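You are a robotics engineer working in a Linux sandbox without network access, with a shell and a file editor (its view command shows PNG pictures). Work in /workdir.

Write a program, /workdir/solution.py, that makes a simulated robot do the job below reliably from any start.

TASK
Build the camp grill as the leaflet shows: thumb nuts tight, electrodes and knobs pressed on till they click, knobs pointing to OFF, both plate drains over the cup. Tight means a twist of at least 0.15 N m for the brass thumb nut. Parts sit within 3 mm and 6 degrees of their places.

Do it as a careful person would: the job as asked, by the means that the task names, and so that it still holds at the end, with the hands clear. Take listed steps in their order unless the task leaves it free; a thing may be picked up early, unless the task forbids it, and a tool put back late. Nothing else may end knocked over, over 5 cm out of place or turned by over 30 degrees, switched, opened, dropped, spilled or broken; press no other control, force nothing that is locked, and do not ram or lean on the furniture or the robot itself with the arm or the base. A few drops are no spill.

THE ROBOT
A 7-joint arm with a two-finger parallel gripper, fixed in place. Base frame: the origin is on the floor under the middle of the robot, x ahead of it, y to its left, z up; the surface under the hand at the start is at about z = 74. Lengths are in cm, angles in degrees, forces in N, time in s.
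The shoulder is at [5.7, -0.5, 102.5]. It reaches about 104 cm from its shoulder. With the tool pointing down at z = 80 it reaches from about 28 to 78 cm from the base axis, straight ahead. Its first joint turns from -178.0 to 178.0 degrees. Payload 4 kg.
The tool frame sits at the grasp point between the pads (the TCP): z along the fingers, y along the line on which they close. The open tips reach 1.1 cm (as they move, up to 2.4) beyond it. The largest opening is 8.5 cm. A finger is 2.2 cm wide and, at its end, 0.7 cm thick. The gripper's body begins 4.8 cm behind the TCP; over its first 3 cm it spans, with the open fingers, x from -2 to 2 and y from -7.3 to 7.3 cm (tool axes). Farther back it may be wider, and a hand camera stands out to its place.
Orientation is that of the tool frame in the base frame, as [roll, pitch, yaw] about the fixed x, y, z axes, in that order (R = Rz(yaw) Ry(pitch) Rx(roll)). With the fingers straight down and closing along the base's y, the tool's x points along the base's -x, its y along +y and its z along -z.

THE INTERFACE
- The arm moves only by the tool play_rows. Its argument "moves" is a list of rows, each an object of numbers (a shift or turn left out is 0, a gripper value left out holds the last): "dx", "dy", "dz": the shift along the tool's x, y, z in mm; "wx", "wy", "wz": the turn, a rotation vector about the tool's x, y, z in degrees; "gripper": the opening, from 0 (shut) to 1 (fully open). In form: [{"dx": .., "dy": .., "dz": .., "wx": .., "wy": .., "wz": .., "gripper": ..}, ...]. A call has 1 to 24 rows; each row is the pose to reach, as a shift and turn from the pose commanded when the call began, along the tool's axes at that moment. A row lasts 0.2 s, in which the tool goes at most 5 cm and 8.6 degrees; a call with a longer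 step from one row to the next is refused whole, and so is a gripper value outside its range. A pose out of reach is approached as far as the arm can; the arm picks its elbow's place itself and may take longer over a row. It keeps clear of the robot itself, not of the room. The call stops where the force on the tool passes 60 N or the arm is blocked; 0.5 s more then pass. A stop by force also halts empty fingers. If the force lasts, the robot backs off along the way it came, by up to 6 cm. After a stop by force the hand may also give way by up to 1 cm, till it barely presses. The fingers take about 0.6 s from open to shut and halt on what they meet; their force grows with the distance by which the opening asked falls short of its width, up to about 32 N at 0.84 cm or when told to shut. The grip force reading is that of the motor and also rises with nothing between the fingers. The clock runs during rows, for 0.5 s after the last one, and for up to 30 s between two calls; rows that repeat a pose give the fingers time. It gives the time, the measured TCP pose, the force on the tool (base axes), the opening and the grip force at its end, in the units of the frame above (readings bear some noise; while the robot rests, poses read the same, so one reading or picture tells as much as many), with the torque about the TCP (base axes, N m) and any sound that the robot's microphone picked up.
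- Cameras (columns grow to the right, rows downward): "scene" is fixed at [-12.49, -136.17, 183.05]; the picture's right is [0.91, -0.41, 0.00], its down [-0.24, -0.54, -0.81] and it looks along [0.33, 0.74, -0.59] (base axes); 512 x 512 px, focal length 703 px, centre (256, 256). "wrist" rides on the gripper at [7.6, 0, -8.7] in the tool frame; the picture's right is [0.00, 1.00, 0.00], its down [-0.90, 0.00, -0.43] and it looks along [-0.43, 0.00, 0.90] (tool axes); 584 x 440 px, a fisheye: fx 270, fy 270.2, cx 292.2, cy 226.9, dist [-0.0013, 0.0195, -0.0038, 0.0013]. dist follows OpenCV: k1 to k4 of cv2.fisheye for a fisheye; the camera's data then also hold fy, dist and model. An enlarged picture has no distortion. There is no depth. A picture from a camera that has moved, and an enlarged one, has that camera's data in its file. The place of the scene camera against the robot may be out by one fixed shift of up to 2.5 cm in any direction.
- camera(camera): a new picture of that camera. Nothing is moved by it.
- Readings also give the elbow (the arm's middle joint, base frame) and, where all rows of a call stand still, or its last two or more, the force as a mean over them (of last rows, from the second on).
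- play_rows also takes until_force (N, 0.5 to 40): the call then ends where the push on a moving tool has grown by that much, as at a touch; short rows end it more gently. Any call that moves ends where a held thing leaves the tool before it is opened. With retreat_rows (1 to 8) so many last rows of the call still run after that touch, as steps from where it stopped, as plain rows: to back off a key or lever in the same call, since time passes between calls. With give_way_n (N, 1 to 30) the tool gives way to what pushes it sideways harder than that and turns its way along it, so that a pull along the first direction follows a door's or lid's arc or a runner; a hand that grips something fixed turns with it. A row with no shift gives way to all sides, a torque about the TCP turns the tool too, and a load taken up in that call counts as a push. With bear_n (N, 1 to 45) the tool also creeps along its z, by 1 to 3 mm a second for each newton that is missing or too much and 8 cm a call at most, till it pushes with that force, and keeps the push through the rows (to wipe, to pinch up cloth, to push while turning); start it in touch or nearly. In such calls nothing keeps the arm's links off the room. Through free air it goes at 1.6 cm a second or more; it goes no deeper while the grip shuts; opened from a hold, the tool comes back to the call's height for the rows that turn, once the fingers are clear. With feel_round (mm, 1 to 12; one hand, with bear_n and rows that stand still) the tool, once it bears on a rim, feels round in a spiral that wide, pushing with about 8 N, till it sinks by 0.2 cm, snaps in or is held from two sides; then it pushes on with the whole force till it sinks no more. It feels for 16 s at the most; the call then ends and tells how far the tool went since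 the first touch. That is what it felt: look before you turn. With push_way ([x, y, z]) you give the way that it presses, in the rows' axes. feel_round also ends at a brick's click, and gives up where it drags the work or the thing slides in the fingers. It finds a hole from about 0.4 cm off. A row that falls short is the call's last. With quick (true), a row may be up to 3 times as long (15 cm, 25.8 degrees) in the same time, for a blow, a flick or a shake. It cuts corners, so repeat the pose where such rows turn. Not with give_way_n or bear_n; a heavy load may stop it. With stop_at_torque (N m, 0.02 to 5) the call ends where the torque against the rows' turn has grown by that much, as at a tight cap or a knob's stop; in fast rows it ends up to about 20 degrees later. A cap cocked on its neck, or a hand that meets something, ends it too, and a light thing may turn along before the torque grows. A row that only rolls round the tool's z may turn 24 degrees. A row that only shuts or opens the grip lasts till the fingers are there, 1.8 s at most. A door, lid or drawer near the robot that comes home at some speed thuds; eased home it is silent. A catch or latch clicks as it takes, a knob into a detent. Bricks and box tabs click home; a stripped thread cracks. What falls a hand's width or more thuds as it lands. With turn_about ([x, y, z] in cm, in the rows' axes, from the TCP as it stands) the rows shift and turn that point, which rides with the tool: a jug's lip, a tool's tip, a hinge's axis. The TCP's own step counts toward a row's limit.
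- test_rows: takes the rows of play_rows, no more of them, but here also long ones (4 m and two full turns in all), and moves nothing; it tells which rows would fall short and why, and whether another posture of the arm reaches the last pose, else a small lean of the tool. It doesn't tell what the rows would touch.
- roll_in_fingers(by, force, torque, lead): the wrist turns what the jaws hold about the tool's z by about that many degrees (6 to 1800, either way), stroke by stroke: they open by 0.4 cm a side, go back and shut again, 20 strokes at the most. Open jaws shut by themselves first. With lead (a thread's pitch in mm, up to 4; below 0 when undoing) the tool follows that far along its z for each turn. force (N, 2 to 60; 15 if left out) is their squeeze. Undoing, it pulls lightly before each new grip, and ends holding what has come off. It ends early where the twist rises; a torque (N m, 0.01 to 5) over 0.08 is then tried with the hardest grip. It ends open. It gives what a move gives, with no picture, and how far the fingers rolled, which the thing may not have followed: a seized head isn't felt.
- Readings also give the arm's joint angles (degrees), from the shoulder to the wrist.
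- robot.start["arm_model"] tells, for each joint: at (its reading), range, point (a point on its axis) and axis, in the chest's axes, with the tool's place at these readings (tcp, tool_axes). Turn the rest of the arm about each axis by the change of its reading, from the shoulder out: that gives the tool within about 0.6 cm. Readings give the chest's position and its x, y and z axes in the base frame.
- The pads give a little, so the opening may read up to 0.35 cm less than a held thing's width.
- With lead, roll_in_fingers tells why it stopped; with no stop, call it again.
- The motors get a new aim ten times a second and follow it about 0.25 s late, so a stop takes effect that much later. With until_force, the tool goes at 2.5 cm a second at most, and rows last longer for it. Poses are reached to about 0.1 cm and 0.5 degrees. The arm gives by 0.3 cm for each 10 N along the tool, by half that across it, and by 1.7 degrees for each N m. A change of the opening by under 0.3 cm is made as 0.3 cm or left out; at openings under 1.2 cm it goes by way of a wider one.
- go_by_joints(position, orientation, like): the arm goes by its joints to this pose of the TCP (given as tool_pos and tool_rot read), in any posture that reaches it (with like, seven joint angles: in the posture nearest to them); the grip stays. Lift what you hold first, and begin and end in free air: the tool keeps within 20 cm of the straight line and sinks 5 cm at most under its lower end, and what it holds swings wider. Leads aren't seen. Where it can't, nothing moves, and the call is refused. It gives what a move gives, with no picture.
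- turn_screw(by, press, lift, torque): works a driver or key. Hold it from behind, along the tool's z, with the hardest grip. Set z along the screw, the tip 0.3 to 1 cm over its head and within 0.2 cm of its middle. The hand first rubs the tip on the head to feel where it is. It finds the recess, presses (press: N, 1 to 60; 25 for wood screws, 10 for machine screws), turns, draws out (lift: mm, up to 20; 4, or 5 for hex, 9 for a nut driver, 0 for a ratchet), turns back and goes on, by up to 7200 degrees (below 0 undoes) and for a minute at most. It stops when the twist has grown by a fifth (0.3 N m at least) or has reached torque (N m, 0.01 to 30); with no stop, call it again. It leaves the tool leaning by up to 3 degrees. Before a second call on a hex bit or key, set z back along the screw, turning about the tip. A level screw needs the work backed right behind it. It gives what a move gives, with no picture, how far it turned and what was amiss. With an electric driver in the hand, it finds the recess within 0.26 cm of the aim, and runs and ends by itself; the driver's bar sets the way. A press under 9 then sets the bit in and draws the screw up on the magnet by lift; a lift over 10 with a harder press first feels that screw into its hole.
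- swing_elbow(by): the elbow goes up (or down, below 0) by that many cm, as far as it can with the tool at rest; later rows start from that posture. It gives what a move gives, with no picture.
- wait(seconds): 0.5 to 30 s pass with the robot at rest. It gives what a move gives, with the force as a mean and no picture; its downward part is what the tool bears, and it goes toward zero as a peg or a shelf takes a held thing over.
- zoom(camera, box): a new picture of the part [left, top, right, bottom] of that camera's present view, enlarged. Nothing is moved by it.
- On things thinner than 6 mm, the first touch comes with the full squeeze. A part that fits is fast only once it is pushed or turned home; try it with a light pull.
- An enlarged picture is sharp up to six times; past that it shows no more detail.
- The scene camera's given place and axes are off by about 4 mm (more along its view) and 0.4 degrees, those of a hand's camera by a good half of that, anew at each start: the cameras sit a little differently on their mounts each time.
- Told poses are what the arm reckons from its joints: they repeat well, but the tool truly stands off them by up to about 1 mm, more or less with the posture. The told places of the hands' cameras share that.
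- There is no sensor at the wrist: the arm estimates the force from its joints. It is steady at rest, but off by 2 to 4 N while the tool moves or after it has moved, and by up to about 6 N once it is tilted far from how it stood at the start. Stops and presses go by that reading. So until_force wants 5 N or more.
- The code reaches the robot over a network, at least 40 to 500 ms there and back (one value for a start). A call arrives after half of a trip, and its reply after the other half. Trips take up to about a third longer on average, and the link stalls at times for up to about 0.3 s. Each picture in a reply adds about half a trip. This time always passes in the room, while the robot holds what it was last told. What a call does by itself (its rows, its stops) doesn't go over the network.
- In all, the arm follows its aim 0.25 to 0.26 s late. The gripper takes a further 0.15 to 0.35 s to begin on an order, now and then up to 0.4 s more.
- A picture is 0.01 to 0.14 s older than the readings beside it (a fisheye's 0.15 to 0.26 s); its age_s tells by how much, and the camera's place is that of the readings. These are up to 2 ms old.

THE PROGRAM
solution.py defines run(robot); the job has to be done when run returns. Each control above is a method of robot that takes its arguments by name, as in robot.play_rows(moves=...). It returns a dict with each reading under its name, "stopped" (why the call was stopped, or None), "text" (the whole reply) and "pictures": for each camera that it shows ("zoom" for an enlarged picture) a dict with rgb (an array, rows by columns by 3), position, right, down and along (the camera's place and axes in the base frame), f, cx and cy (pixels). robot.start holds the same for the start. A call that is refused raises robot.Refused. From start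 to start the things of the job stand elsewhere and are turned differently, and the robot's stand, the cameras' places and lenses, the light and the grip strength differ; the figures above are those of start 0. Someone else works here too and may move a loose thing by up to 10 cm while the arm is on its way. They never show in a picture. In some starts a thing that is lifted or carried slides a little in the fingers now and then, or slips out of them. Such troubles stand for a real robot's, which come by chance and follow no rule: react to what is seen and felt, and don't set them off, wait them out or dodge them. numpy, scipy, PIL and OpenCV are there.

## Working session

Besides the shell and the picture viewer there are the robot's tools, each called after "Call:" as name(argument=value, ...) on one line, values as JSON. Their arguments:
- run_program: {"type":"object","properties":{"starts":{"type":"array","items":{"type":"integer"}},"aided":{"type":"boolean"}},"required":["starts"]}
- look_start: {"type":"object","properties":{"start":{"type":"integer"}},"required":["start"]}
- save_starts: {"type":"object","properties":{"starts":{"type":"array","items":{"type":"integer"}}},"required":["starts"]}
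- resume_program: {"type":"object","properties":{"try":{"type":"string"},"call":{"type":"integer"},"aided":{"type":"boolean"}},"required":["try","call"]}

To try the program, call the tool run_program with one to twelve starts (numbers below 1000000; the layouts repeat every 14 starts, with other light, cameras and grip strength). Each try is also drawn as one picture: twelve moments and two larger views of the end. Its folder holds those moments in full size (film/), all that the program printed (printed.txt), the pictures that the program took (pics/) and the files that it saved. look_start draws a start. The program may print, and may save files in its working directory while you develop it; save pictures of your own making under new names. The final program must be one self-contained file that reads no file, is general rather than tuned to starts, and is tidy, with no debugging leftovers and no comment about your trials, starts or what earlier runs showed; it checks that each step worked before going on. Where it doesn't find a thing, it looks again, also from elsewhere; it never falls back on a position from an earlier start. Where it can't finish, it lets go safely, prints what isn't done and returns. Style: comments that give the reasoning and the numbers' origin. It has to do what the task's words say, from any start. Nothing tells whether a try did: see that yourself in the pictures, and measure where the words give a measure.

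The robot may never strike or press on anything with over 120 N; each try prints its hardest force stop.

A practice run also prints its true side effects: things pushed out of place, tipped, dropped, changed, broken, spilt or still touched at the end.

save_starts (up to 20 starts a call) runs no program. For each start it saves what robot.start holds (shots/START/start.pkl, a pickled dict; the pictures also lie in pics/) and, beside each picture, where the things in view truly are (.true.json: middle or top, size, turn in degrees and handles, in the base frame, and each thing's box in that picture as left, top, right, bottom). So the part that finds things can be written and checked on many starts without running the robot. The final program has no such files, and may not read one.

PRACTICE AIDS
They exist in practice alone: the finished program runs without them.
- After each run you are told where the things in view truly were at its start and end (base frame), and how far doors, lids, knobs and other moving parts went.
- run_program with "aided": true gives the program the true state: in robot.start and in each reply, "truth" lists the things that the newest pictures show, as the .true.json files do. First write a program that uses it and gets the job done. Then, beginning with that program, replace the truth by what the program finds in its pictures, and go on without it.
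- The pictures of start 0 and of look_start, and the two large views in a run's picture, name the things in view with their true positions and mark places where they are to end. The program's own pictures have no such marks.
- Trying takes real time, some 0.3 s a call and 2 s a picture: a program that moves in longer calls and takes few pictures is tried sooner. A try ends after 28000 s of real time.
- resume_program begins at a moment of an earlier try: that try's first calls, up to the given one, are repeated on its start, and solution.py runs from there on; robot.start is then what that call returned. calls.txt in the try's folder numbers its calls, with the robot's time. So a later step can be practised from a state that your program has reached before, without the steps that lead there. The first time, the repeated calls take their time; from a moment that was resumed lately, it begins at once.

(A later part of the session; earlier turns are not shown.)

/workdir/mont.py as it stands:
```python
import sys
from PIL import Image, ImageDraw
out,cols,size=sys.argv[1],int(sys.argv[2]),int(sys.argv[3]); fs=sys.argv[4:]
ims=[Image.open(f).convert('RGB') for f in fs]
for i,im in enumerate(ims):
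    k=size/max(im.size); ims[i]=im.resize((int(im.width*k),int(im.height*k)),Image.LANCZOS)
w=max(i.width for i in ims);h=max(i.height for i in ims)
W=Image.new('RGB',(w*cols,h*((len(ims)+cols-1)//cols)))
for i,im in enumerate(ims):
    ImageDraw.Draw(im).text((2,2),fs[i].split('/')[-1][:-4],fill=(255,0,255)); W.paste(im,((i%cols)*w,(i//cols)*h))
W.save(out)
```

Call:
run_program(starts=[114,115,116,117,118,119,120,121,122,123,124,125])

```text
start 114: the program ran to its end; ended at 1149 s after 536 calls; force stops 0; side effects: none; picture: runs/051_start114/film.png
truly, at the start (base frame, cm): green fire box middle [48.1, 9.2, 77.7], turned -87.0 degrees; burner tube middle [32.4, 37.8, 75.5], turned 172.0 degrees; heat tent middle [33.8, -17.6, 75.1], turned -120.0 degrees; flat cooking plate middle [53.7, 36.7, 75.3], turned -93.0 degrees; burner tube middle [37.4, 37.1, 75.5], turned 172.0 degrees; heat tent middle [36.6, -30.8, 75.1], turned -179.0 degrees; ribbed cooking plate middle [52.7, -20.1, 75.3], turned -94.0 degrees; side wind guard middle [47.5, 57.6, 78.6], turned 25.0 degrees; side wind guard middle [49.0, 54.5, 78.6], turned 25.0 degrees; back wind guard middle [50.5, 51.3, 78.6], turned 25.0 degrees; drip cup middle [34.0, 62.1, 75.8], turned 105.0 degrees; brass thumb nut middle [74.5, -16.5, 75.0], turned -91.0 degrees; spark electrode middle [77.7, -11.1, 74.6], turned 10.0 degrees; grey gas knob middle [56.5, -35.8, 75.4], turned -132.0 degrees; brass thumb nut middle [66.0, -38.3, 75.0], turned -32.0 degrees; spark electrode middle [29.4, -33.1, 74.6], turned 81.0 degrees
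truly, at the end (base frame, cm): green fire box middle [48.1, 9.2, 77.7], turned -86.0 degrees; flat cooking plate middle [49.5, 17.1, 82.1], turned -86.0 degrees; ribbed cooking plate middle [50.5, 1.6, 82.1], turned -87.0 degrees; side wind guard middle [49.6, 25.3, 82.0], turned 3.0 degrees; side wind guard middle [51.5, -6.7, 82.0], turned 4.0 degrees; back wind guard middle [60.2, 10.0, 82.0], turned 94.0 degrees; drip cup middle [39.2, 8.7, 79.2], turned 93.0 degrees; grey gas knob middle [39.0, -0.5, 81.2], turned -87.0 degrees; grey gas knob middle [37.8, 17.8, 81.2], turned -87.0 degrees; burner block middle [35.2, 39.0, 74.7], turned -98.0 degrees; leaflet middle [83.6, 21.5, 87.3], turned -89.0 degrees
Done: burners on their studs
Done: thumb nuts tight
Done: electrodes clicked in
Done: heat tents on their saddles
Done: knobs clicked on at OFF
Done: drip cup in its recess
Done: plates draining over the cup
Done: wind guards in their clips
The grill is built.

start 115: the program ran to its end; ended at 1222 s after 543 calls; force stops 0; side effects: none; picture: runs/051_start115/film.png
truly, at the start (base frame, cm): green fire box middle [43.6, 23.7, 77.7], turned -93.0 degrees; burner tube middle [33.8, 53.9, 75.5], turned 173.0 degrees; heat tent middle [30.9, 1.1, 75.1], turned -96.0 degrees; flat cooking plate middle [56.0, 52.1, 75.3], turned -103.0 degrees; burner tube middle [24.7, 25.5, 74.9], turned -14.0 degrees; heat tent middle [29.7, -9.0, 75.1], turned -68.0 degrees; ribbed cooking plate middle [49.0, -4.2, 75.3], turned -96.0 degrees; side wind guard middle [38.5, 78.4, 78.6], turned -17.0 degrees; side wind guard middle [37.5, 75.1, 78.6], turned -17.0 degrees; back wind guard middle [36.4, 71.8, 78.6], turned -17.0 degrees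; drip cup middle [25.9, 62.2, 75.8], turned 167.0 degrees; brass thumb nut middle [63.3, 9.9, 75.0], turned -58.0 degrees; spark electrode middle [25.2, -18.8, 74.6], turned -135.0 degrees; grey gas knob middle [43.7, -32.2, 75.4], turned 123.0 degrees; brass thumb nut middle [50.2, -17.8, 75.0], turned 152.0 degrees; spark electrode middle [71.0, -2.3, 74.6], turned 93.0 degrees
truly, at the end (base frame, cm): green fire box middle [43.6, 23.7, 77.7], turned -93.0 degrees; flat cooking plate middle [45.8, 31.3, 82.1], turned -93.0 degrees; ribbed cooking plate middle [45.1, 16.0, 82.1], turned -93.0 degrees; side wind guard middle [46.8, 39.6, 82.0], turned -3.0 degrees; side wind guard middle [45.3, 7.5, 82.0], turned 177.0 degrees; back wind guard middle [55.7, 23.1, 82.0], turned 87.0 degrees; drip cup middle [34.7, 24.1, 79.2], turned 87.0 degrees; grey gas knob middle [33.4, 15.0, 81.2], turned -92.0 degrees; grey gas knob middle [34.3, 33.4, 81.2], turned -93.0 degrees; guard block middle [37.6, 74.8, 75.0], turned -107.0 degrees; burner block middle [36.4, 55.2, 74.7], turned -97.0 degrees
Done: burners on their studs
Done: thumb nuts tight
Done: electrodes clicked in
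Done: heat tents on their saddles
Done: knobs clicked on at OFF
Done: drip cup in its recess
Done: plates draining over the cup
Done: wind guards in their clips
The grill is built.

start 116: the program ran to its end; ended at 1232 s after 518 calls; force stops 0; side effects: none; picture: runs/051_start116/film.png
truly, at the start (base frame, cm): green fire box middle [43.0, 15.0, 77.7], turned -90.0 degrees; burner tube middle [29.0, 40.8, 75.5], turned 177.0 degrees; heat tent middle [45.1, -14.4, 75.1], turned -148.0 degrees; flat cooking plate middle [52.7, 44.5, 75.3], turned -94.0 degrees; burner tube middle [34.0, 40.5, 75.5], turned 177.0 degrees; heat tent middle [31.3, -15.1, 75.1], turned 117.0 degrees; ribbed cooking plate middle [69.2, -30.1, 75.3], turned 127.0 degrees; side wind guard middle [43.6, 63.6, 78.6], turned 7.0 degrees; side wind guard middle [44.0, 60.1, 78.6], turned 7.0 degrees; back wind guard middle [44.5, 56.6, 78.6], turned 7.0 degrees; drip cup middle [42.3, 71.1, 75.8], turned 158.0 degrees; brass thumb nut middle [32.5, -32.2, 75.0], turned -133.0 degrees; spark electrode middle [36.3, -5.7, 74.6], turned 97.0 degrees; grey gas knob middle [29.4, -25.4, 75.4], turned 29.0 degrees; brass thumb nut middle [53.0, -11.4, 75.0], turned -14.0 degrees; spark electrode middle [57.0, -4.8, 74.6], turned 129.0 degrees
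truly, at the end (base frame, cm): green fire box middle [43.0, 15.0, 77.7], turned -90.0 degrees; flat cooking plate middle [44.9, 22.8, 82.1], turned -90.0 degrees; ribbed cooking plate middle [44.9, 7.2, 82.1], turned -90.0 degrees; side wind guard middle [45.6, -1.1, 82.0], turned -180.0 degrees; side wind guard middle [45.5, 31.2, 82.0], turned 0.0 degrees; back wind guard middle [55.1, 15.0, 82.0], turned 90.0 degrees; drip cup middle [34.0, 15.0, 79.2], turned 90.0 degrees; grey gas knob middle [33.3, 24.2, 81.2], turned -90.0 degrees; grey gas knob middle [33.3, 5.8, 81.2], turned -90.0 degrees; burner block middle [31.5, 42.3, 74.7], turned -93.0 degrees; leaflet middle [74.8, 23.0, 87.3], turned -90.0 degrees
Done: burners on their studs
Done: thumb nuts tight
Done: electrodes clicked in
Done: heat tents on their saddles
Done: knobs clicked on at OFF
Done: drip cup in its recess
Done: plates draining over the cup
Done: wind guards in their clips
The grill is built.

start 117: the program ran to its end; ended at 1223 s after 547 calls; force stops 0; side effects: none; picture: runs/051_start117/film.png
truly, at the start (base frame, cm): green fire box middle [44.1, 39.0, 77.7], turned 41.0 degrees; burner tube middle [12.2, 41.0, 75.5], turned -141.0 degrees; heat tent middle [47.9, 9.5, 75.1], turned -65.0 degrees; flat cooking plate middle [28.1, 60.3, 75.3], turned 37.0 degrees; burner tube middle [16.0, 44.2, 75.5], turned -141.0 degrees; heat tent middle [56.7, 2.8, 75.1], turned -39.0 degrees; ribbed cooking plate middle [64.3, 19.1, 75.3], turned 130.0 degrees; side wind guard middle [12.1, 76.4, 78.6], turned 27.0 degrees; side wind guard middle [13.7, 73.3, 78.6], turned 27.0 degrees; back wind guard middle [15.3, 70.2, 78.6], turned 27.0 degrees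; drip cup middle [0.0, 61.6, 75.8], turned 148.0 degrees; brass thumb nut middle [88.2, 28.9, 75.0], turned -55.0 degrees; spark electrode middle [72.3, 30.6, 74.6], turned -89.0 degrees; grey gas knob middle [76.8, -7.0, 75.4], turned -68.0 degrees; brass thumb nut middle [61.8, 32.6, 75.0], turned 89.0 degrees; spark electrode middle [63.4, -5.0, 74.6], turned 136.0 degrees
truly, at the end (base frame, cm): green fire box middle [44.1, 39.0, 77.7], turned 41.0 degrees; flat cooking plate middle [37.1, 35.4, 82.1], turned 41.0 degrees; ribbed cooking plate middle [48.7, 45.4, 82.1], turned 41.0 degrees; side wind guard middle [30.5, 30.5, 82.0], turned -49.0 degrees; side wind guard middle [54.8, 51.4, 82.0], turned 131.0 degrees; back wind guard middle [36.2, 48.2, 82.0], turned 41.0 degrees; drip cup middle [50.0, 32.2, 79.2], turned 41.0 degrees; grey gas knob middle [57.4, 37.7, 81.2], turned 41.0 degrees; grey gas knob middle [43.5, 25.6, 81.2], turned 40.0 degrees; leaflet middle [66.6, 63.5, 87.3], turned -46.0 degrees
Done: burners on their studs
Done: thumb nuts tight
Done: electrodes clicked in
Done: heat tents on their saddles
Done: knobs clicked on at OFF
Done: drip cup in its recess
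Done: plates draining over the cup
Done: wind guards in their clips
The grill is built.

start 118: the program ran to its end; ended at 1427 s after 660 calls; force stops 0; side effects: none; picture: runs/051_start118/film.png
truly, at the start (base frame, cm): green fire box middle [48.6, -6.6, 77.7], turned -90.0 degrees; burner tube middle [72.0, 14.6, 74.9], turned 1.0 degrees; heat tent middle [41.4, -28.9, 75.1], turned -90.0 degrees; flat cooking plate middle [58.8, 19.7, 75.3], turned -93.0 degrees; burner tube middle [44.7, 20.0, 75.5], turned 180.0 degrees; heat tent middle [41.2, -35.5, 75.1], turned -90.0 degrees; ribbed cooking plate middle [70.9, -41.3, 75.3], turned -95.0 degrees; side wind guard middle [59.8, 38.4, 78.6], turned -5.0 degrees; side wind guard middle [59.5, 34.9, 78.6], turned -5.0 degrees; back wind guard middle [59.3, 31.4, 78.6], turned -5.0 degrees; drip cup middle [45.4, 44.8, 75.8], turned -128.0 degrees; brass thumb nut middle [58.8, -58.4, 75.0], turned -111.0 degrees; spark electrode middle [43.2, -42.0, 74.6], turned 95.0 degrees; grey gas knob middle [36.0, -42.5, 75.4], turned 76.0 degrees; brass thumb nut middle [55.4, -34.9, 75.0], turned -167.0 degrees; spark electrode middle [46.4, -54.6, 74.6], turned -79.0 degrees
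truly, at the end (base frame, cm): green fire box middle [48.6, -6.6, 77.7], turned -90.0 degrees; flat cooking plate middle [50.3, 1.1, 82.1], turned -89.0 degrees; ribbed cooking plate middle [50.4, -14.3, 82.1], turned -89.0 degrees; side wind guard middle [51.2, -22.8, 82.0], turned 0.0 degrees; side wind guard middle [51.0, 9.4, 82.0], turned 0.0 degrees; back wind guard middle [60.7, -6.5, 82.0], turned -90.0 degrees; drip cup middle [39.7, -6.7, 79.2], turned -90.0 degrees; grey gas knob middle [38.8, 2.5, 81.2], turned -90.0 degrees; grey gas knob middle [38.9, -15.9, 81.2], turned -90.0 degrees; burner block middle [42.1, 21.6, 74.7], turned -90.0 degrees; leaflet middle [88.2, -4.4, 87.3], turned -90.0 degrees; guard block middle [59.5, 34.7, 75.0], turned -95.0 degrees
Done: burners on their studs
Done: thumb nuts tight
Done: electrodes clicked in
Done: heat tents on their saddles
Done: knobs clicked on at OFF
Done: drip cup in its recess
Done: plates draining over the cup
Done: wind guards in their clips
The grill is built.

start 119: the program ran to its end; ended at 1320 s after 528 calls; force stops 0; side effects: none; picture: runs/051_start119/film.png
truly, at the start (base frame, cm): green fire box middle [48.2, 1.7, 77.7], turned -94.0 degrees; burner tube middle [31.3, 12.1, 74.9], turned -178.0 degrees; heat tent middle [36.9, -21.5, 75.1], turned -79.0 degrees; flat cooking plate middle [56.4, 29.4, 75.3], turned -96.0 degrees; burner tube middle [36.1, 51.4, 74.9], turned -116.0 degrees; heat tent middle [34.7, -33.2, 75.1], turned 172.0 degrees; ribbed cooking plate middle [56.1, -25.5, 75.3], turned -91.0 degrees; side wind guard middle [52.5, 48.2, 78.6], turned 0.0 degrees; side wind guard middle [52.5, 44.7, 78.6], turned 0.0 degrees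; back wind guard middle [52.5, 41.2, 78.6], turned 0.0 degrees; drip cup middle [36.2, 39.2, 75.8], turned -45.0 degrees; brass thumb nut middle [61.4, -54.0, 75.0], turned -100.0 degrees; spark electrode middle [45.0, -49.1, 74.6], turned 99.0 degrees; grey gas knob middle [37.3, -44.4, 75.4], turned 82.0 degrees; brass thumb nut middle [40.8, -31.0, 75.0], turned 167.0 degrees; spark electrode middle [58.5, -49.5, 74.6], turned 140.0 degrees
truly, at the end (base frame, cm): green fire box middle [48.2, 1.8, 77.7], turned -94.0 degrees; flat cooking plate middle [50.5, 9.4, 82.1], turned -94.0 degrees; ribbed cooking plate middle [49.5, -6.1, 82.1], turned -94.0 degrees; side wind guard middle [49.6, -14.3, 82.0], turned -4.0 degrees; side wind guard middle [51.8, 17.7, 82.0], turned -4.0 degrees; back wind guard middle [60.3, 0.9, 82.0], turned 86.0 degrees; drip cup middle [39.3, 2.3, 79.2], turned -94.0 degrees; grey gas knob middle [37.9, -6.8, 81.2], turned -94.0 degrees; grey gas knob middle [39.1, 11.6, 81.2], turned -94.0 degrees; burner block middle [36.5, 27.0, 74.7], turned -90.0 degrees; leaflet middle [86.0, -4.5, 87.3], turned -88.0 degrees; guard block middle [52.5, 44.5, 75.0], turned -90.0 degrees
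Done: burners on their studs
Done: thumb nuts tight
Done: electrodes clicked in
Done: heat tents on their saddles
Done: knobs clicked on at OFF
Done: drip cup in its recess
Done: plates draining over the cup
Done: wind guards in their clips
The grill is built.

start 120: the program ran to its end; ended at 1500 s after 662 calls; force stops 0; side effects: none; picture: runs/051_start120/film.png
truly, at the start (base frame, cm): green fire box middle [49.9, -1.1, 77.7], turned -92.0 degrees; burner tube middle [47.3, 30.2, 74.9], turned -171.0 degrees; heat tent middle [37.0, -29.8, 75.1], turned -24.0 degrees; flat cooking plate middle [60.8, 27.7, 75.3], turned 177.0 degrees; burner tube middle [38.9, 30.8, 75.5], turned -172.0 degrees; heat tent middle [49.6, -53.5, 75.1], turned 178.0 degrees; ribbed cooking plate middle [53.1, -30.8, 75.3], turned -88.0 degrees; side wind guard middle [52.5, 48.2, 78.6], turned 0.0 degrees; side wind guard middle [52.5, 44.7, 78.6], turned 0.0 degrees; back wind guard middle [52.5, 41.2, 78.6], turned 0.0 degrees; drip cup middle [54.0, 57.2, 75.8], turned -93.0 degrees; brass thumb nut middle [69.2, -26.5, 75.0], turned -17.0 degrees; spark electrode middle [62.0, -47.2, 74.6], turned 179.0 degrees; grey gas knob middle [67.5, -36.4, 75.4], turned 92.0 degrees; brass thumb nut middle [80.9, -39.7, 75.0], turned 101.0 degrees; spark electrode middle [66.2, -12.7, 74.6], turned -150.0 degrees
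truly, at the end (base frame, cm): green fire box middle [49.9, -1.1, 77.7], turned -92.0 degrees; flat cooking plate middle [52.0, 6.6, 82.1], turned -92.0 degrees; ribbed cooking plate middle [51.5, -8.9, 82.1], turned -92.0 degrees; side wind guard middle [51.0, -17.1, 81.1], turned -2.0 degrees; side wind guard middle [52.7, 14.8, 82.0], turned -2.0 degrees; back wind guard middle [61.7, -1.3, 82.0], turned 88.0 degrees; drip cup middle [41.0, -0.8, 79.2], turned -92.0 degrees; grey gas knob middle [39.9, -9.9, 81.2], turned -92.0 degrees; grey gas knob middle [40.4, 8.4, 81.2], turned -91.0 degrees; leaflet middle [86.0, 4.5, 87.3], turned -88.0 degrees; burner block middle [36.2, 32.0, 74.7], turned -82.0 degrees
Done: burners on their studs
Done: thumb nuts tight
Done: electrodes clicked in
Done: heat tents on their saddles
Done: knobs clicked on at OFF
Done: drip cup in its recess
Done: plates draining over the cup
Done: wind guards in their clips
The grill is built.

start 121: the program ran to its end; ended at 1153 s after 532 calls; force stops 0; side effects: none; picture: runs/051_start121/film.png
truly, at the start (base frame, cm): green fire box middle [51.6, 3.4, 77.7], turned -90.0 degrees; burner tube middle [41.6, 33.2, 75.5], turned 155.0 degrees; heat tent middle [40.2, -18.4, 75.1], turned -89.0 degrees; flat cooking plate middle [64.0, 29.8, 75.3], turned -87.0 degrees; burner tube middle [46.1, 31.0, 75.5], turned 155.0 degrees; heat tent middle [39.9, -28.8, 75.1], turned -148.0 degrees; ribbed cooking plate middle [58.0, -25.2, 75.3], turned -88.0 degrees; side wind guard middle [56.1, 58.1, 78.6], turned 14.0 degrees; side wind guard middle [56.9, 54.7, 78.6], turned 14.0 degrees; back wind guard middle [57.8, 51.4, 78.6], turned 14.0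 degrees; drip cup middle [38.5, 56.0, 75.8], turned 136.0 degrees; brass thumb nut middle [59.4, -43.8, 75.0], turned -77.0 degrees; spark electrode middle [73.6, -8.9, 74.6], turned -173.0 degrees; grey gas knob middle [41.3, -45.6, 75.4], turned -25.0 degrees; brass thumb nut middle [70.8, -15.9, 75.0], turned 67.0 degrees; spark electrode middle [34.4, -5.8, 74.6], turned 28.0 degrees
truly, at the end (base frame, cm): green fire box middle [51.6, 3.4, 77.7], turned -90.0 degrees; flat cooking plate middle [53.4, 11.0, 82.1], turned -90.0 degrees; ribbed cooking plate middle [53.5, -4.3, 82.1], turned -90.0 degrees; side wind guard middle [54.2, -12.6, 82.0], turned -180.0 degrees; side wind guard middle [54.0, 19.5, 82.0], turned 0.0 degrees; back wind guard middle [63.4, 3.4, 82.0], turned 90.0 degrees; drip cup middle [42.6, 3.4, 79.2], turned 90.0 degrees; grey gas knob middle [41.9, -5.9, 81.2], turned -90.0 degrees; grey gas knob middle [41.8, 12.5, 81.2], turned -90.0 degrees; burner block middle [44.6, 33.5, 74.7], turned -115.0 degrees; leaflet middle [88.6, -6.3, 87.3], turned -89.0 degrees
Done: burners on their studs
Done: thumb nuts tight
Done: electrodes clicked in
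Done: heat tents on their saddles
Done: knobs clicked on at OFF
Done: drip cup in its recess
Done: plates draining over the cup
Done: wind guards in their clips
The grill is built.

start 122: the program ran to its end; ended at 1315 s after 629 calls; force stops 0; side effects: none; picture: runs/051_start122/film.png
truly, at the start (base frame, cm): green fire box middle [46.6, 3.7, 77.7], turned -85.0 degrees; burner tube middle [28.4, 12.5, 74.9], turned 1.0 degrees; heat tent middle [32.3, -21.3, 75.1], turned 173.0 degrees; flat cooking plate middle [50.7, 33.9, 75.3], turned 79.0 degrees; burner tube middle [33.8, 30.0, 75.5], turned -175.0 degrees; heat tent middle [38.5, -49.4, 75.1], turned -72.0 degrees; ribbed cooking plate middle [49.6, -24.2, 75.3], turned -96.0 degrees; side wind guard middle [47.8, 55.6, 78.6], turned 4.0 degrees; side wind guard middle [48.1, 52.2, 78.6], turned 4.0 degrees; back wind guard middle [48.4, 48.7, 78.6], turned 4.0 degrees; drip cup middle [31.5, 45.8, 75.8], turned -162.0 degrees; brass thumb nut middle [64.2, -19.2, 75.0], turned 47.0 degrees; spark electrode middle [34.1, -31.1, 74.6], turned 173.0 degrees; grey gas knob middle [30.0, -37.7, 75.4], turned -145.0 degrees; brass thumb nut middle [69.3, -34.0, 75.0], turned -68.0 degrees; spark electrode middle [73.2, -37.9, 74.6], turned 180.0 degrees
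truly, at the end (base frame, cm): green fire box middle [46.6, 3.7, 77.7], turned -85.0 degrees; flat cooking plate middle [47.9, 11.6, 82.1], turned -85.0 degrees; ribbed cooking plate middle [49.2, -3.9, 82.1], turned -85.0 degrees; side wind guard middle [47.8, 19.8, 82.0], turned -175.0 degrees; side wind guard middle [50.4, -11.9, 82.0], turned 5.0 degrees; back wind guard middle [58.7, 4.7, 82.0], turned 95.0 degrees; drip cup middle [37.7, 3.0, 79.2], turned 95.0 degrees; grey gas knob middle [36.2, 12.1, 81.2], turned -85.0 degrees; grey gas knob middle [37.7, -6.3, 81.2], turned -85.0 degrees; leaflet middle [76.6, 11.3, 87.3], turned -88.0 degrees; burner block middle [31.1, 31.3, 74.7], turned -85.0 degrees
Done: burners on their studs
Done: thumb nuts tight
Done: electrodes clicked in
Done: heat tents on their saddles
Done: knobs clicked on at OFF
Done: drip cup in its recess
Done: plates draining over the cup
Done: wind guards in their clips
The grill is built.

start 123: the program ran to its end; ended at 1340 s after 544 calls; force stops 0; side effects: none; picture: runs/051_start123/film.png
truly, at the start (base frame, cm): green fire box middle [54.1, 22.8, 77.7], turned -179.0 degrees; burner tube middle [33.4, 14.8, 74.9], turned 4.0 degrees; heat tent middle [35.3, 1.0, 75.1], turned -84.0 degrees; flat cooking plate middle [53.2, 46.6, 75.3], turned 85.0 degrees; burner tube middle [37.3, 47.4, 75.5], turned -173.0 degrees; heat tent middle [42.2, -33.5, 75.1], turned 68.0 degrees; ribbed cooking plate middle [54.0, -10.4, 75.3], turned -87.0 degrees; side wind guard middle [44.0, 67.1, 78.6], turned 11.0 degrees; side wind guard middle [44.6, 63.7, 78.6], turned 11.0 degrees; back wind guard middle [45.3, 60.2, 78.6], turned 11.0 degrees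; drip cup middle [58.6, 72.6, 75.8], turned 79.0 degrees; brass thumb nut middle [55.7, 5.3, 75.0], turned 149.0 degrees; spark electrode middle [63.3, -32.1, 74.6], turned 134.0 degrees; grey gas knob middle [35.5, -11.3, 75.4], turned -130.0 degrees; brass thumb nut middle [36.9, -19.9, 75.0], turned -43.0 degrees; spark electrode middle [67.8, 1.0, 74.6], turned 144.0 degrees
truly, at the end (base frame, cm): green fire box middle [54.0, 22.8, 77.7], turned -179.0 degrees; flat cooking plate middle [61.8, 21.0, 82.1], turned -178.0 degrees; ribbed cooking plate middle [46.4, 20.7, 82.1], turned -179.0 degrees; side wind guard middle [70.2, 20.6, 82.0], turned 92.0 degrees; side wind guard middle [37.9, 19.9, 82.0], turned -89.0 degrees; back wind guard middle [54.4, 10.6, 82.0], turned -179.0 degrees; drip cup middle [53.9, 31.8, 79.2], turned -179.0 degrees; grey gas knob middle [63.0, 32.7, 81.2], turned -179.0 degrees; grey gas knob middle [44.6, 32.3, 81.2], turned -179.0 degrees; burner block middle [34.6, 48.7, 74.7], turned -83.0 degrees
Done: burners on their studs
Done: thumb nuts tight
Done: electrodes clicked in
Done: heat tents on their saddles
Done: knobs clicked on at OFF
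Done: drip cup in its recess
Done: plates draining over the cup
Done: wind guards in their clips
The grill is built.

start 124: the program ran to its end; ended at 1408 s after 562 calls; force stops 0; side effects: none; picture: runs/051_start124/film.png
truly, at the start (base frame, cm): green fire box middle [42.8, 23.5, 77.7], turned -87.0 degrees; burner tube middle [28.8, 50.8, 75.5], turned -172.0 degrees; heat tent middle [30.3, 1.2, 75.1], turned -86.0 degrees; flat cooking plate middle [49.7, 53.9, 75.3], turned -93.0 degrees; burner tube middle [25.4, 27.9, 74.9], turned -4.0 degrees; heat tent middle [30.3, -16.8, 75.1], turned -147.0 degrees; ribbed cooking plate middle [48.3, -3.8, 75.3], turned -88.0 degrees; side wind guard middle [51.5, 76.4, 78.6], turned -24.0 degrees; side wind guard middle [50.0, 73.2, 78.6], turned -24.0 degrees; back wind guard middle [48.6, 70.0, 78.6], turned -24.0 degrees; drip cup middle [33.0, 65.9, 75.8], turned 106.0 degrees; brass thumb nut middle [59.3, -14.8, 75.0], turned -60.0 degrees; spark electrode middle [33.7, -8.4, 74.6], turned -27.0 degrees; grey gas knob middle [43.3, -29.4, 75.4], turned -107.0 degrees; brass thumb nut middle [63.8, -0.8, 75.0], turned 148.0 degrees; spark electrode middle [71.7, -19.9, 74.6], turned 84.0 degrees
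truly, at the end (base frame, cm): green fire box middle [42.8, 23.5, 77.7], turned -87.0 degrees; flat cooking plate middle [44.3, 31.4, 82.1], turned -87.0 degrees; ribbed cooking plate middle [45.0, 15.8, 82.1], turned -88.0 degrees; side wind guard middle [46.0, 7.5, 82.0], turned -177.0 degrees; side wind guard middle [44.5, 39.7, 82.0], turned 3.0 degrees; back wind guard middle [54.7, 24.0, 82.0], turned 93.0 degrees; drip cup middle [33.8, 23.1, 79.2], turned 92.0 degrees; grey gas knob middle [33.5, 13.9, 81.2], turned -87.0 degrees; grey gas knob middle [32.6, 32.3, 81.2], turned -88.0 degrees; guard block middle [49.9, 72.9, 75.0], turned -114.0 degrees; burner block middle [31.0, 52.8, 74.7], turned -82.0 degrees
Done: burners on their studs
Done: thumb nuts tight
Done: electrodes clicked in
Done: heat tents on their saddles
Done: knobs clicked on at OFF
Done: drip cup in its recess
Done: plates draining over the cup
Done: wind guards in their clips
The grill is built.

start 125: the program ran to its end; ended at 1556 s after 701 calls; force stops 0; side effects: none; picture: runs/051_start125/film.png
truly, at the start (base frame, cm): green fire box middle [50.1, 26.4, 77.7], turned -137.0 degrees; burner tube middle [26.9, 45.8, 74.9], turned 28.0 degrees; heat tent middle [57.6, 4.8, 75.1], turned -25.0 degrees; flat cooking plate middle [38.4, 56.0, 75.3], turned 131.0 degrees; burner tube middle [36.4, 36.8, 74.9], turned 128.0 degrees; heat tent middle [61.3, -3.1, 75.1], turned -45.0 degrees; ribbed cooking plate middle [73.8, 15.7, 75.3], turned -47.0 degrees; side wind guard middle [15.5, 68.7, 78.6], turned 35.0 degrees; side wind guard middle [17.5, 65.8, 78.6], turned 35.0 degrees; back wind guard middle [19.5, 63.0, 78.6], turned 35.0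 degrees; drip cup middle [10.1, 43.9, 75.8], turned 3.0 degrees; brass thumb nut middle [94.3, 2.1, 75.0], turned 116.0 degrees; spark electrode middle [84.4, 0.1, 74.6], turned -46.0 degrees; grey gas knob middle [70.2, -8.2, 75.4], turned -45.0 degrees; brass thumb nut middle [85.1, -13.8, 75.0], turned -172.0 degrees; spark electrode middle [75.9, 2.1, 74.6], turned 22.0 degrees
truly, at the end (base frame, cm): green fire box middle [50.1, 26.4, 77.7], turned -137.0 degrees; flat cooking plate middle [57.0, 30.3, 82.1], turned -137.0 degrees; ribbed cooking plate middle [45.8, 19.8, 82.1], turned -137.0 degrees; side wind guard middle [63.3, 35.5, 82.0], turned -47.0 degrees; side wind guard middle [40.3, 13.6, 82.0], turned 133.0 degrees; back wind guard middle [58.4, 17.6, 82.0], turned 43.0 degrees; drip cup middle [43.9, 32.8, 79.2], turned -137.0 degrees; grey gas knob middle [36.7, 27.1, 81.2], turned -137.0 degrees; grey gas knob middle [50.1, 39.8, 81.2], turned -137.0 degrees; burner block middle [20.9, 37.8, 74.7], turned -45.0 degrees
Done: burners on their studs
Done: thumb nuts tight
Done: electrodes clicked in
Done: heat tents on their saddles
Done: knobs clicked on at OFF
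Done: drip cup in its recess
Done: plates draining over the cup
Done: wind guards in their clips
The grill is built.
```

```bash
cd /workdir && ls runs/051_start120 runs/051_start120/film; ls runs/051_start120/pics | tail -40 | tr '\n' ' '; wc -l runs/051_start120/calls.txt; tail -100 runs/051_start120/calls.txt | cut -c1-130
```

```text
runs/051_start120:
calls.txt
film
film.png
pics
printed.txt
solution.py

runs/051_start120/film:
00_0s.png
01_44s.png
02_112s.png
03_162s.png
04_227s.png
05_361s.png
06_505s.png
07_782s.png
08_918s.png
09_1072s.png
10_1325s.png
11_1500s.png
629_zoom.json 629_zoom.png 631_zoom.json 631_zoom.png 633_zoom.json 633_zoom.png 643_zoom.json 643_zoom.png 650_zoom.json 650_zoom.png 657_zoom.json 657_zoom.png 659_zoom.json 659_zoom.png 661_zoom.json 661_zoom.png 663_zoom.json 663_zoom.png 672_zoom.json 672_zoom.png 679_zoom.json 679_zoom.png 681_zoom.json 681_zoom.png 683_zoom.json 683_zoom.png 685_zoom.json 685_zoom.png 693_zoom.json 693_zoom.png 699_zoom.json 699_zoom.png 706_zoom.json 706_zoom.png 712_zoom.json 712_zoom.png 719_zoom.json 719_zoom.png 721_zoom.json 721_zoom.png 662 runs/051_start120/calls.txt
563 1311.5 s play_rows
564 1316.1 s play_rows
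565 1317.5 s play_rows
566 1318.8 s play_rows
567 1321.1 s play_rows
568 1323.1 s play_rows
569 1323.2 s zoom
570 1325.1 s play_rows
571 1325.3 s zoom
572 1330.3 s play_rows
573 1330.5 s zoom
574 1332.3 s play_rows
575 1332.5 s zoom
576 1334.5 s play_rows
577 1338.4 s play_rows
578 1339.7 s play_rows
579 1341.2 s play_rows
580 1343.2 s play_rows
581 1346.8 s play_rows
582 1350.4 s play_rows
583 1354.1 s play_rows
584 1356.6 s play_rows
585 1356.8 s zoom
586 1359.9 s play_rows
587 1363.1 s play_rows
588 1364.6 s play_rows
589 1365.9 s play_rows
590 1367.8 s play_rows
591 1369.7 s play_rows
592 1369.9 s zoom
593 1372.7 s play_rows
594 1376.0 s play_rows
595 1377.2 s play_rows
596 1378.5 s play_rows
597 1380.8 s play_rows
598 1383.2 s play_rows
599 1383.3 s zoom
600 1385.2 s play_rows
601 1385.4 s zoom
602 1388.1 s play_rows
603 1388.3 s zoom
604 1390.1 s play_rows
605 1390.3 s zoom
606 1392.3 s play_rows
607 1396.2 s play_rows
608 1397.7 s play_rows
609 1399.2 s play_rows
610 1401.9 s play_rows
611 1404.9 s play_rows
612 1407.4 s play_rows
613 1407.5 s zoom
614 1410.6 s play_rows
615 1414.1 s play_rows
616 1415.5 s play_rows
617 1416.8 s play_rows
618 1419.1 s play_rows
619 1421.2 s play_rows
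620 1421.4 s zoom
621 1423.3 s play_rows
622 1423.5 s zoom
623 1428.3 s play_rows
624 1428.5 s zoom
625 1430.3 s play_rows
626 1430.5 s zoom
627 1432.5 s play_rows
628 1436.4 s play_rows
629 1437.9 s play_rows
630 1439.4 s play_rows
631 1441.4 s play_rows
632 1445.5 s play_rows
633 1447.8 s play_rows
634 1448.0 s zoom
635 1450.7 s play_rows
636 1453.6 s play_rows
637 1455.0 s play_rows
638 1456.9 s play_rows
639 1458.8 s play_rows
640 1459.0 s zoom
641 1461.6 s play_rows
642 1464.6 s play_rows
643 1466.1 s play_rows
644 1468.0 s play_rows
645 1469.9 s play_rows
646 1470.1 s zoom
647 1472.7 s play_rows
648 1475.5 s play_rows
649 1476.9 s play_rows
650 1478.8 s play_rows
651 1480.7 s play_rows
652 1480.9 s zoom
653 1483.7 s play_rows
654 1487.5 s play_rows
655 1488.9 s play_rows
656 1490.2 s play_rows
657 1492.5 s play_rows
658 1494.4 s play_rows
659 1494.6 s zoom
660 1496.5 s play_rows
661 1496.7 s zoom
662 1500.2 s play_rows
```

View /workdir/runs/051_start120/film.png

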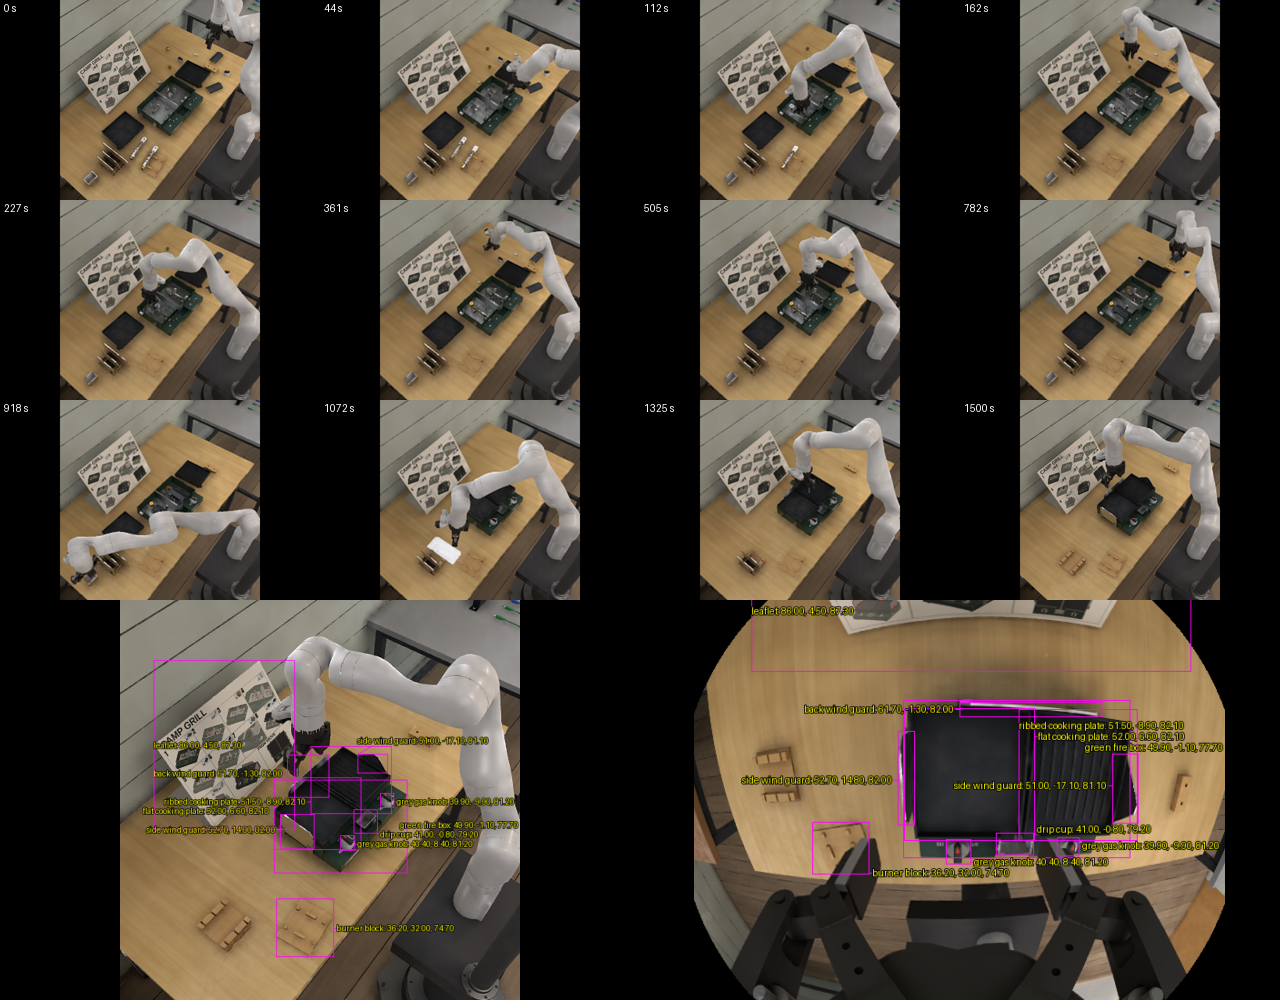

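```bash
cd /workdir && ls runs/051_start120/pics/*.png | tail -42 | xargs -n1 basename | tr '\n' ' '; python3 mont.py pics/m.jpg 6 250 $(ls runs/051_start120/pics/*.png | tail -36 | head -24)
```

```text
535_zoom.png 537_zoom.png 544_zoom.png 546_zoom.png 548_zoom.png 556_zoom.png 558_zoom.png 560_zoom.png 567_zoom.png 569_zoom.png 571_zoom.png 579_zoom.png 581_zoom.png 583_zoom.png 590_zoom.png 592_zoom.png 594_zoom.png 602_zoom.png 604_zoom.png 606_zoom.png 619_zoom.png 626_zoom.png 629_zoom.png 631_zoom.png 633_zoom.png 643_zoom.png 650_zoom.png 657_zoom.png 659_zoom.png 661_zoom.png 663_zoom.png 672_zoom.png 679_zoom.png 681_zoom.png 683_zoom.png 685_zoom.png 693_zoom.png 699_zoom.png 706_zoom.png 712_zoom.png 719_zoom.png 721_zoom.png 
```

View /workdir/pics/m.jpg

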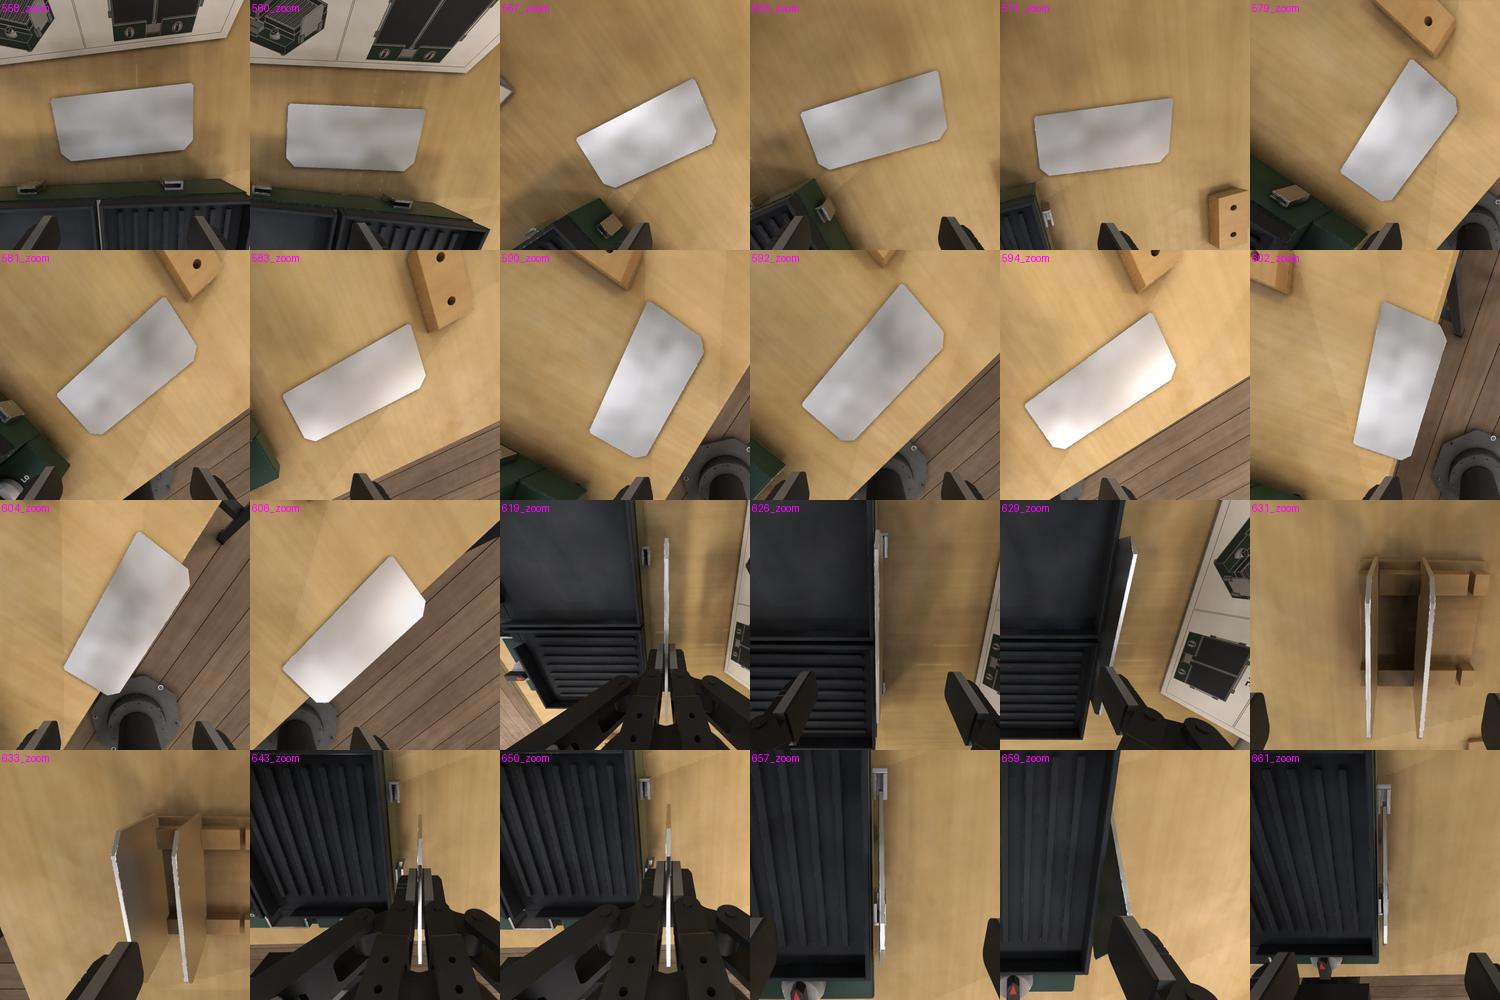

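```bash
cd /workdir && cd runs/051_start120/pics && python3 ../../../mont.py /workdir/pics/m.jpg 5 320 643_zoom.png 650_zoom.png 657_zoom.png 659_zoom.png 661_zoom.png 663_zoom.png 672_zoom.png 679_zoom.png 681_zoom.png 721_zoom.png; cat 679_zoom.json | head -c 600; cat /workdir/probe_part.py | head -90 | cut -c1-220
```

```text
{"position": [54.75, -17.21, 102.58], "right": [-0.0325, -0.9995, 0.0039], "down": [-0.9867, 0.0327, 0.1591], "along": [-0.1592, 0.0014, -0.9873], "f": 681.2, "cx": 302.9, "cy": 306.4, "age_s": 0.171}

# ---- dev harness
import pickle, traceback, time
class Proxy:
    def __init__(s,r): s.r=r; s.n=0; s.start=r.start; s.Refused=r.Refused; s.truth=[]
    def __getattr__(s,k):
        f=getattr(s.r,k)
        def g(**a):
            s.n+=1; r=f(**a); s.truth=r.get('truth') or s.truth
            if k not in('zoom','camera'): open('replies.txt','a').write(f"[{s.n}] {k} {len(a.get('moves',()))} { {x:y for x,y in a.items() if x not in ('moves','position','like','orientation')} } {line(r)}\n")
            return r
        return g
P=None
def fmt(x):
    if isinstance(x,(float,np.floating)): return f'{x:.2f}'
    if isinstance(x,(tuple,list,np.ndarray)): return '('+' '.join(fmt(y) for y in x)+')'
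    return str(x)
def log(*a):
    t=f'[{P.n}] '+' '.join(map(fmt,a)); open('log.txt','a').write(t+'\n')
    if a[0]=='TROUBLE' and 'practice' not in t: print(t[:80],flush=True)
def line(r):
    extra=[l[:110].replace('the force on the tool changed by as much as was asked; the commanded pose now lies on the row','F') for l in r['text'].split('\n') if not l.split(':')[0] in ('clock','tool_pos','tool_rot','ft_
    return ' '.join(map(fmt,(r['clock'],r['tool_pos'],r['tool_rot'],'F',r['ft_force'],'T',r['ft_torque'],'w',r['grip_width'],'J',np.round(r['joint angles']).astype(int),extra)))
def brief(arm):
    r=arm.reply; return ' '.join(map(fmt,('t',r['clock'],'z',r['tool_pos'][2],'F',r['ft_force'],'Tz',r['ft_torque'][2],'w',r['grip_width'],'heard'*('heard' in r['text']),'S'*bool(r['stopped']))))
_fit=fit; LAST={}; INSIDE=[]
def fit(shape,T,pictures,*a,**k):
    r=_fit(shape,T,pictures,*a,**k)
    if len(pictures)<3 and not INSIDE and all(p.dist is None for p in pictures):
        name=[n for n,s in SHAPES.items() if s is shape]
        for p in pictures:
            LAST[P.n]=LAST.get(P.n,0)+1
            if LAST[P.n]>8: continue
            im=(255*(p.rgb/255.)**.7).astype(np.uint8)[...,::-1].copy(); e=Edges(shape,r[0],p,0,5000,k.get('keep'))
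            for (u,v),s in zip(e.pixels,e.support()): cv2.circle(im,(int(u*16),int(v*16)),12,(0,255,0) if s>.4 else (255,0,255),-1,cv2.LINE_AA,4)
            cv2.imwrite(f'o{P.n:04d}_{LAST[P.n]}_{(name+["x"])[0].replace(" ","")}.jpg',im)
    return r
_locate=Scout.locate
def locate(self,thing,T,pictures,freedom,pivot=None,*a,**k):
    r=_locate(self,thing,T,pictures,freedom,pivot,*a,**k)
    names={id(s):n for n,s in SHAPES.items()}
    pickle.dump((P.n,thing.kind,T,freedom,pivot,r,self.arm.pose,self.arm.width,[(p.told,p.mount,[(names.get(id(s)),B,g) for s,B,g in p.blockers]) for p in pictures]),open('fits.pkl','ab'))
    return r
Scout.locate=locate
import sys,os,re
START=int(re.findall(r'start(\d+)',os.getcwd())[-1]); RNG=np.random.default_rng(START); ARMED=[False]
_search=search
def search(kind,pictures,world,middle,span,*a):
    t0=time.process_time(); f=_search(kind,pictures,world,middle,span,*a); ims=[]
    for p in pictures:
        im=(255*(p.rgb/255.)**.7).astype(np.uint8)[...,::-1].copy()
        if f:
            e=Edges(SHAPES[kind],f[0][1].pose,p,0,5000)
            for (u,v),s in zip(e.pixels,e.support()): cv2.circle(im,(int(u*16),int(v*16)),12,(0,255,0) if s>.4 else (255,0,255),-1,cv2.LINE_AA,4)
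        ims.append(cv2.resize(im,None,fx=440/im.shape[0],fy=440/im.shape[0]))
    im=np.concatenate(ims,1); cv2.putText(im,f"{P.n} {kind} {f[0][0] if f else 0:.2f}",(5,25),0,.8,(0,255,255),2); cv2.imwrite(f's{P.n:04d}_{"wide" if span>2 else "close"}.jpg',im)
    pickle.dump((P.n,kind,middle,span,a,[(t.kind,t.pose,t.placed) for t in world.things],world.level,world.wood,world.table,world.bare,world.plain,
        [dict(jpg=cv2.imencode('.jpg',p.rgb,[1,97])[1],told=p.told,mount=p.mount,focal=p.focal,centre=p.centre,hand=p.blockers[0][1]) for p in pictures],[(s,t.pose) for s,t in f],P.truth),open('searches.pkl','ab'))
    tr=[(np.round(t['centre'],1),t.get('tilt')) for t in P.truth if kind.split()[0] in t['name'] and np.linalg.norm(np.subtract(t['centre'],middle)[:2])<span+8]
    log('  truth',tr,'cpu',time.process_time()-t0)
    return f
_follow=Arm.follow
def follow(self,path,speed=1.0,opening=None,strict=True):
    if ARMED[0] and speed==0.5 and self.holding:
        ARMED[0]=False; k=int(RNG.integers(1,len(path)-1)); _follow(self,path[:k+1],speed)
        w=self.width; self.holding=0.0; b=path[min(k+3,len(path)-1)]; a=self.aim
        self.play([between(a,b,t) for t in (.25,.5,.75,1)],w+0.8); self.grip(0)
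        log('DROP',k,len(path),self.pose[:3,3]); raise Trouble('practice drop')
    _follow(self,path,speed,opening,strict)
Arm.follow=follow
_sits=Job.sits
def sits(self,thing,local):
    r=_sits(self,thing,local); box=[t for t in P.truth if 'fire box' in t['name']]
    if box:
        B=flat_pose(*box[0]['centre'],box[0]['yaw'])
        log('  TRUE',[(t['name'][:4],apply(inv(B),t['centre'])[:2],t['tilt']) for t in P.truth if thing.kind.split()[0] in t['name'] and np.linalg.norm(t['centre']-thing.middle)<3],'meant',(inv(self.world.box.pose)@self.
    return r
Job.sits=sits
_run=run; ALL=list(STEPS)
def tolerant(robot,chance):
    job=Job(robot); job.survey()
    for step,places in STEPS.items():
        places=list(places); digit=str(2+ALL.index(step))
        while places:
            ARMED[0]=digit in chance; log('==',step,len(places))
            try: job.persist(dict(places),job.fill_one,places)
            except (Trouble,robot.Refused) as e:
                print('GAVE UP',step,e); log('GAVE UP',step,str(e)); job.attempt(job.free_hand); break
            except Exception:
```

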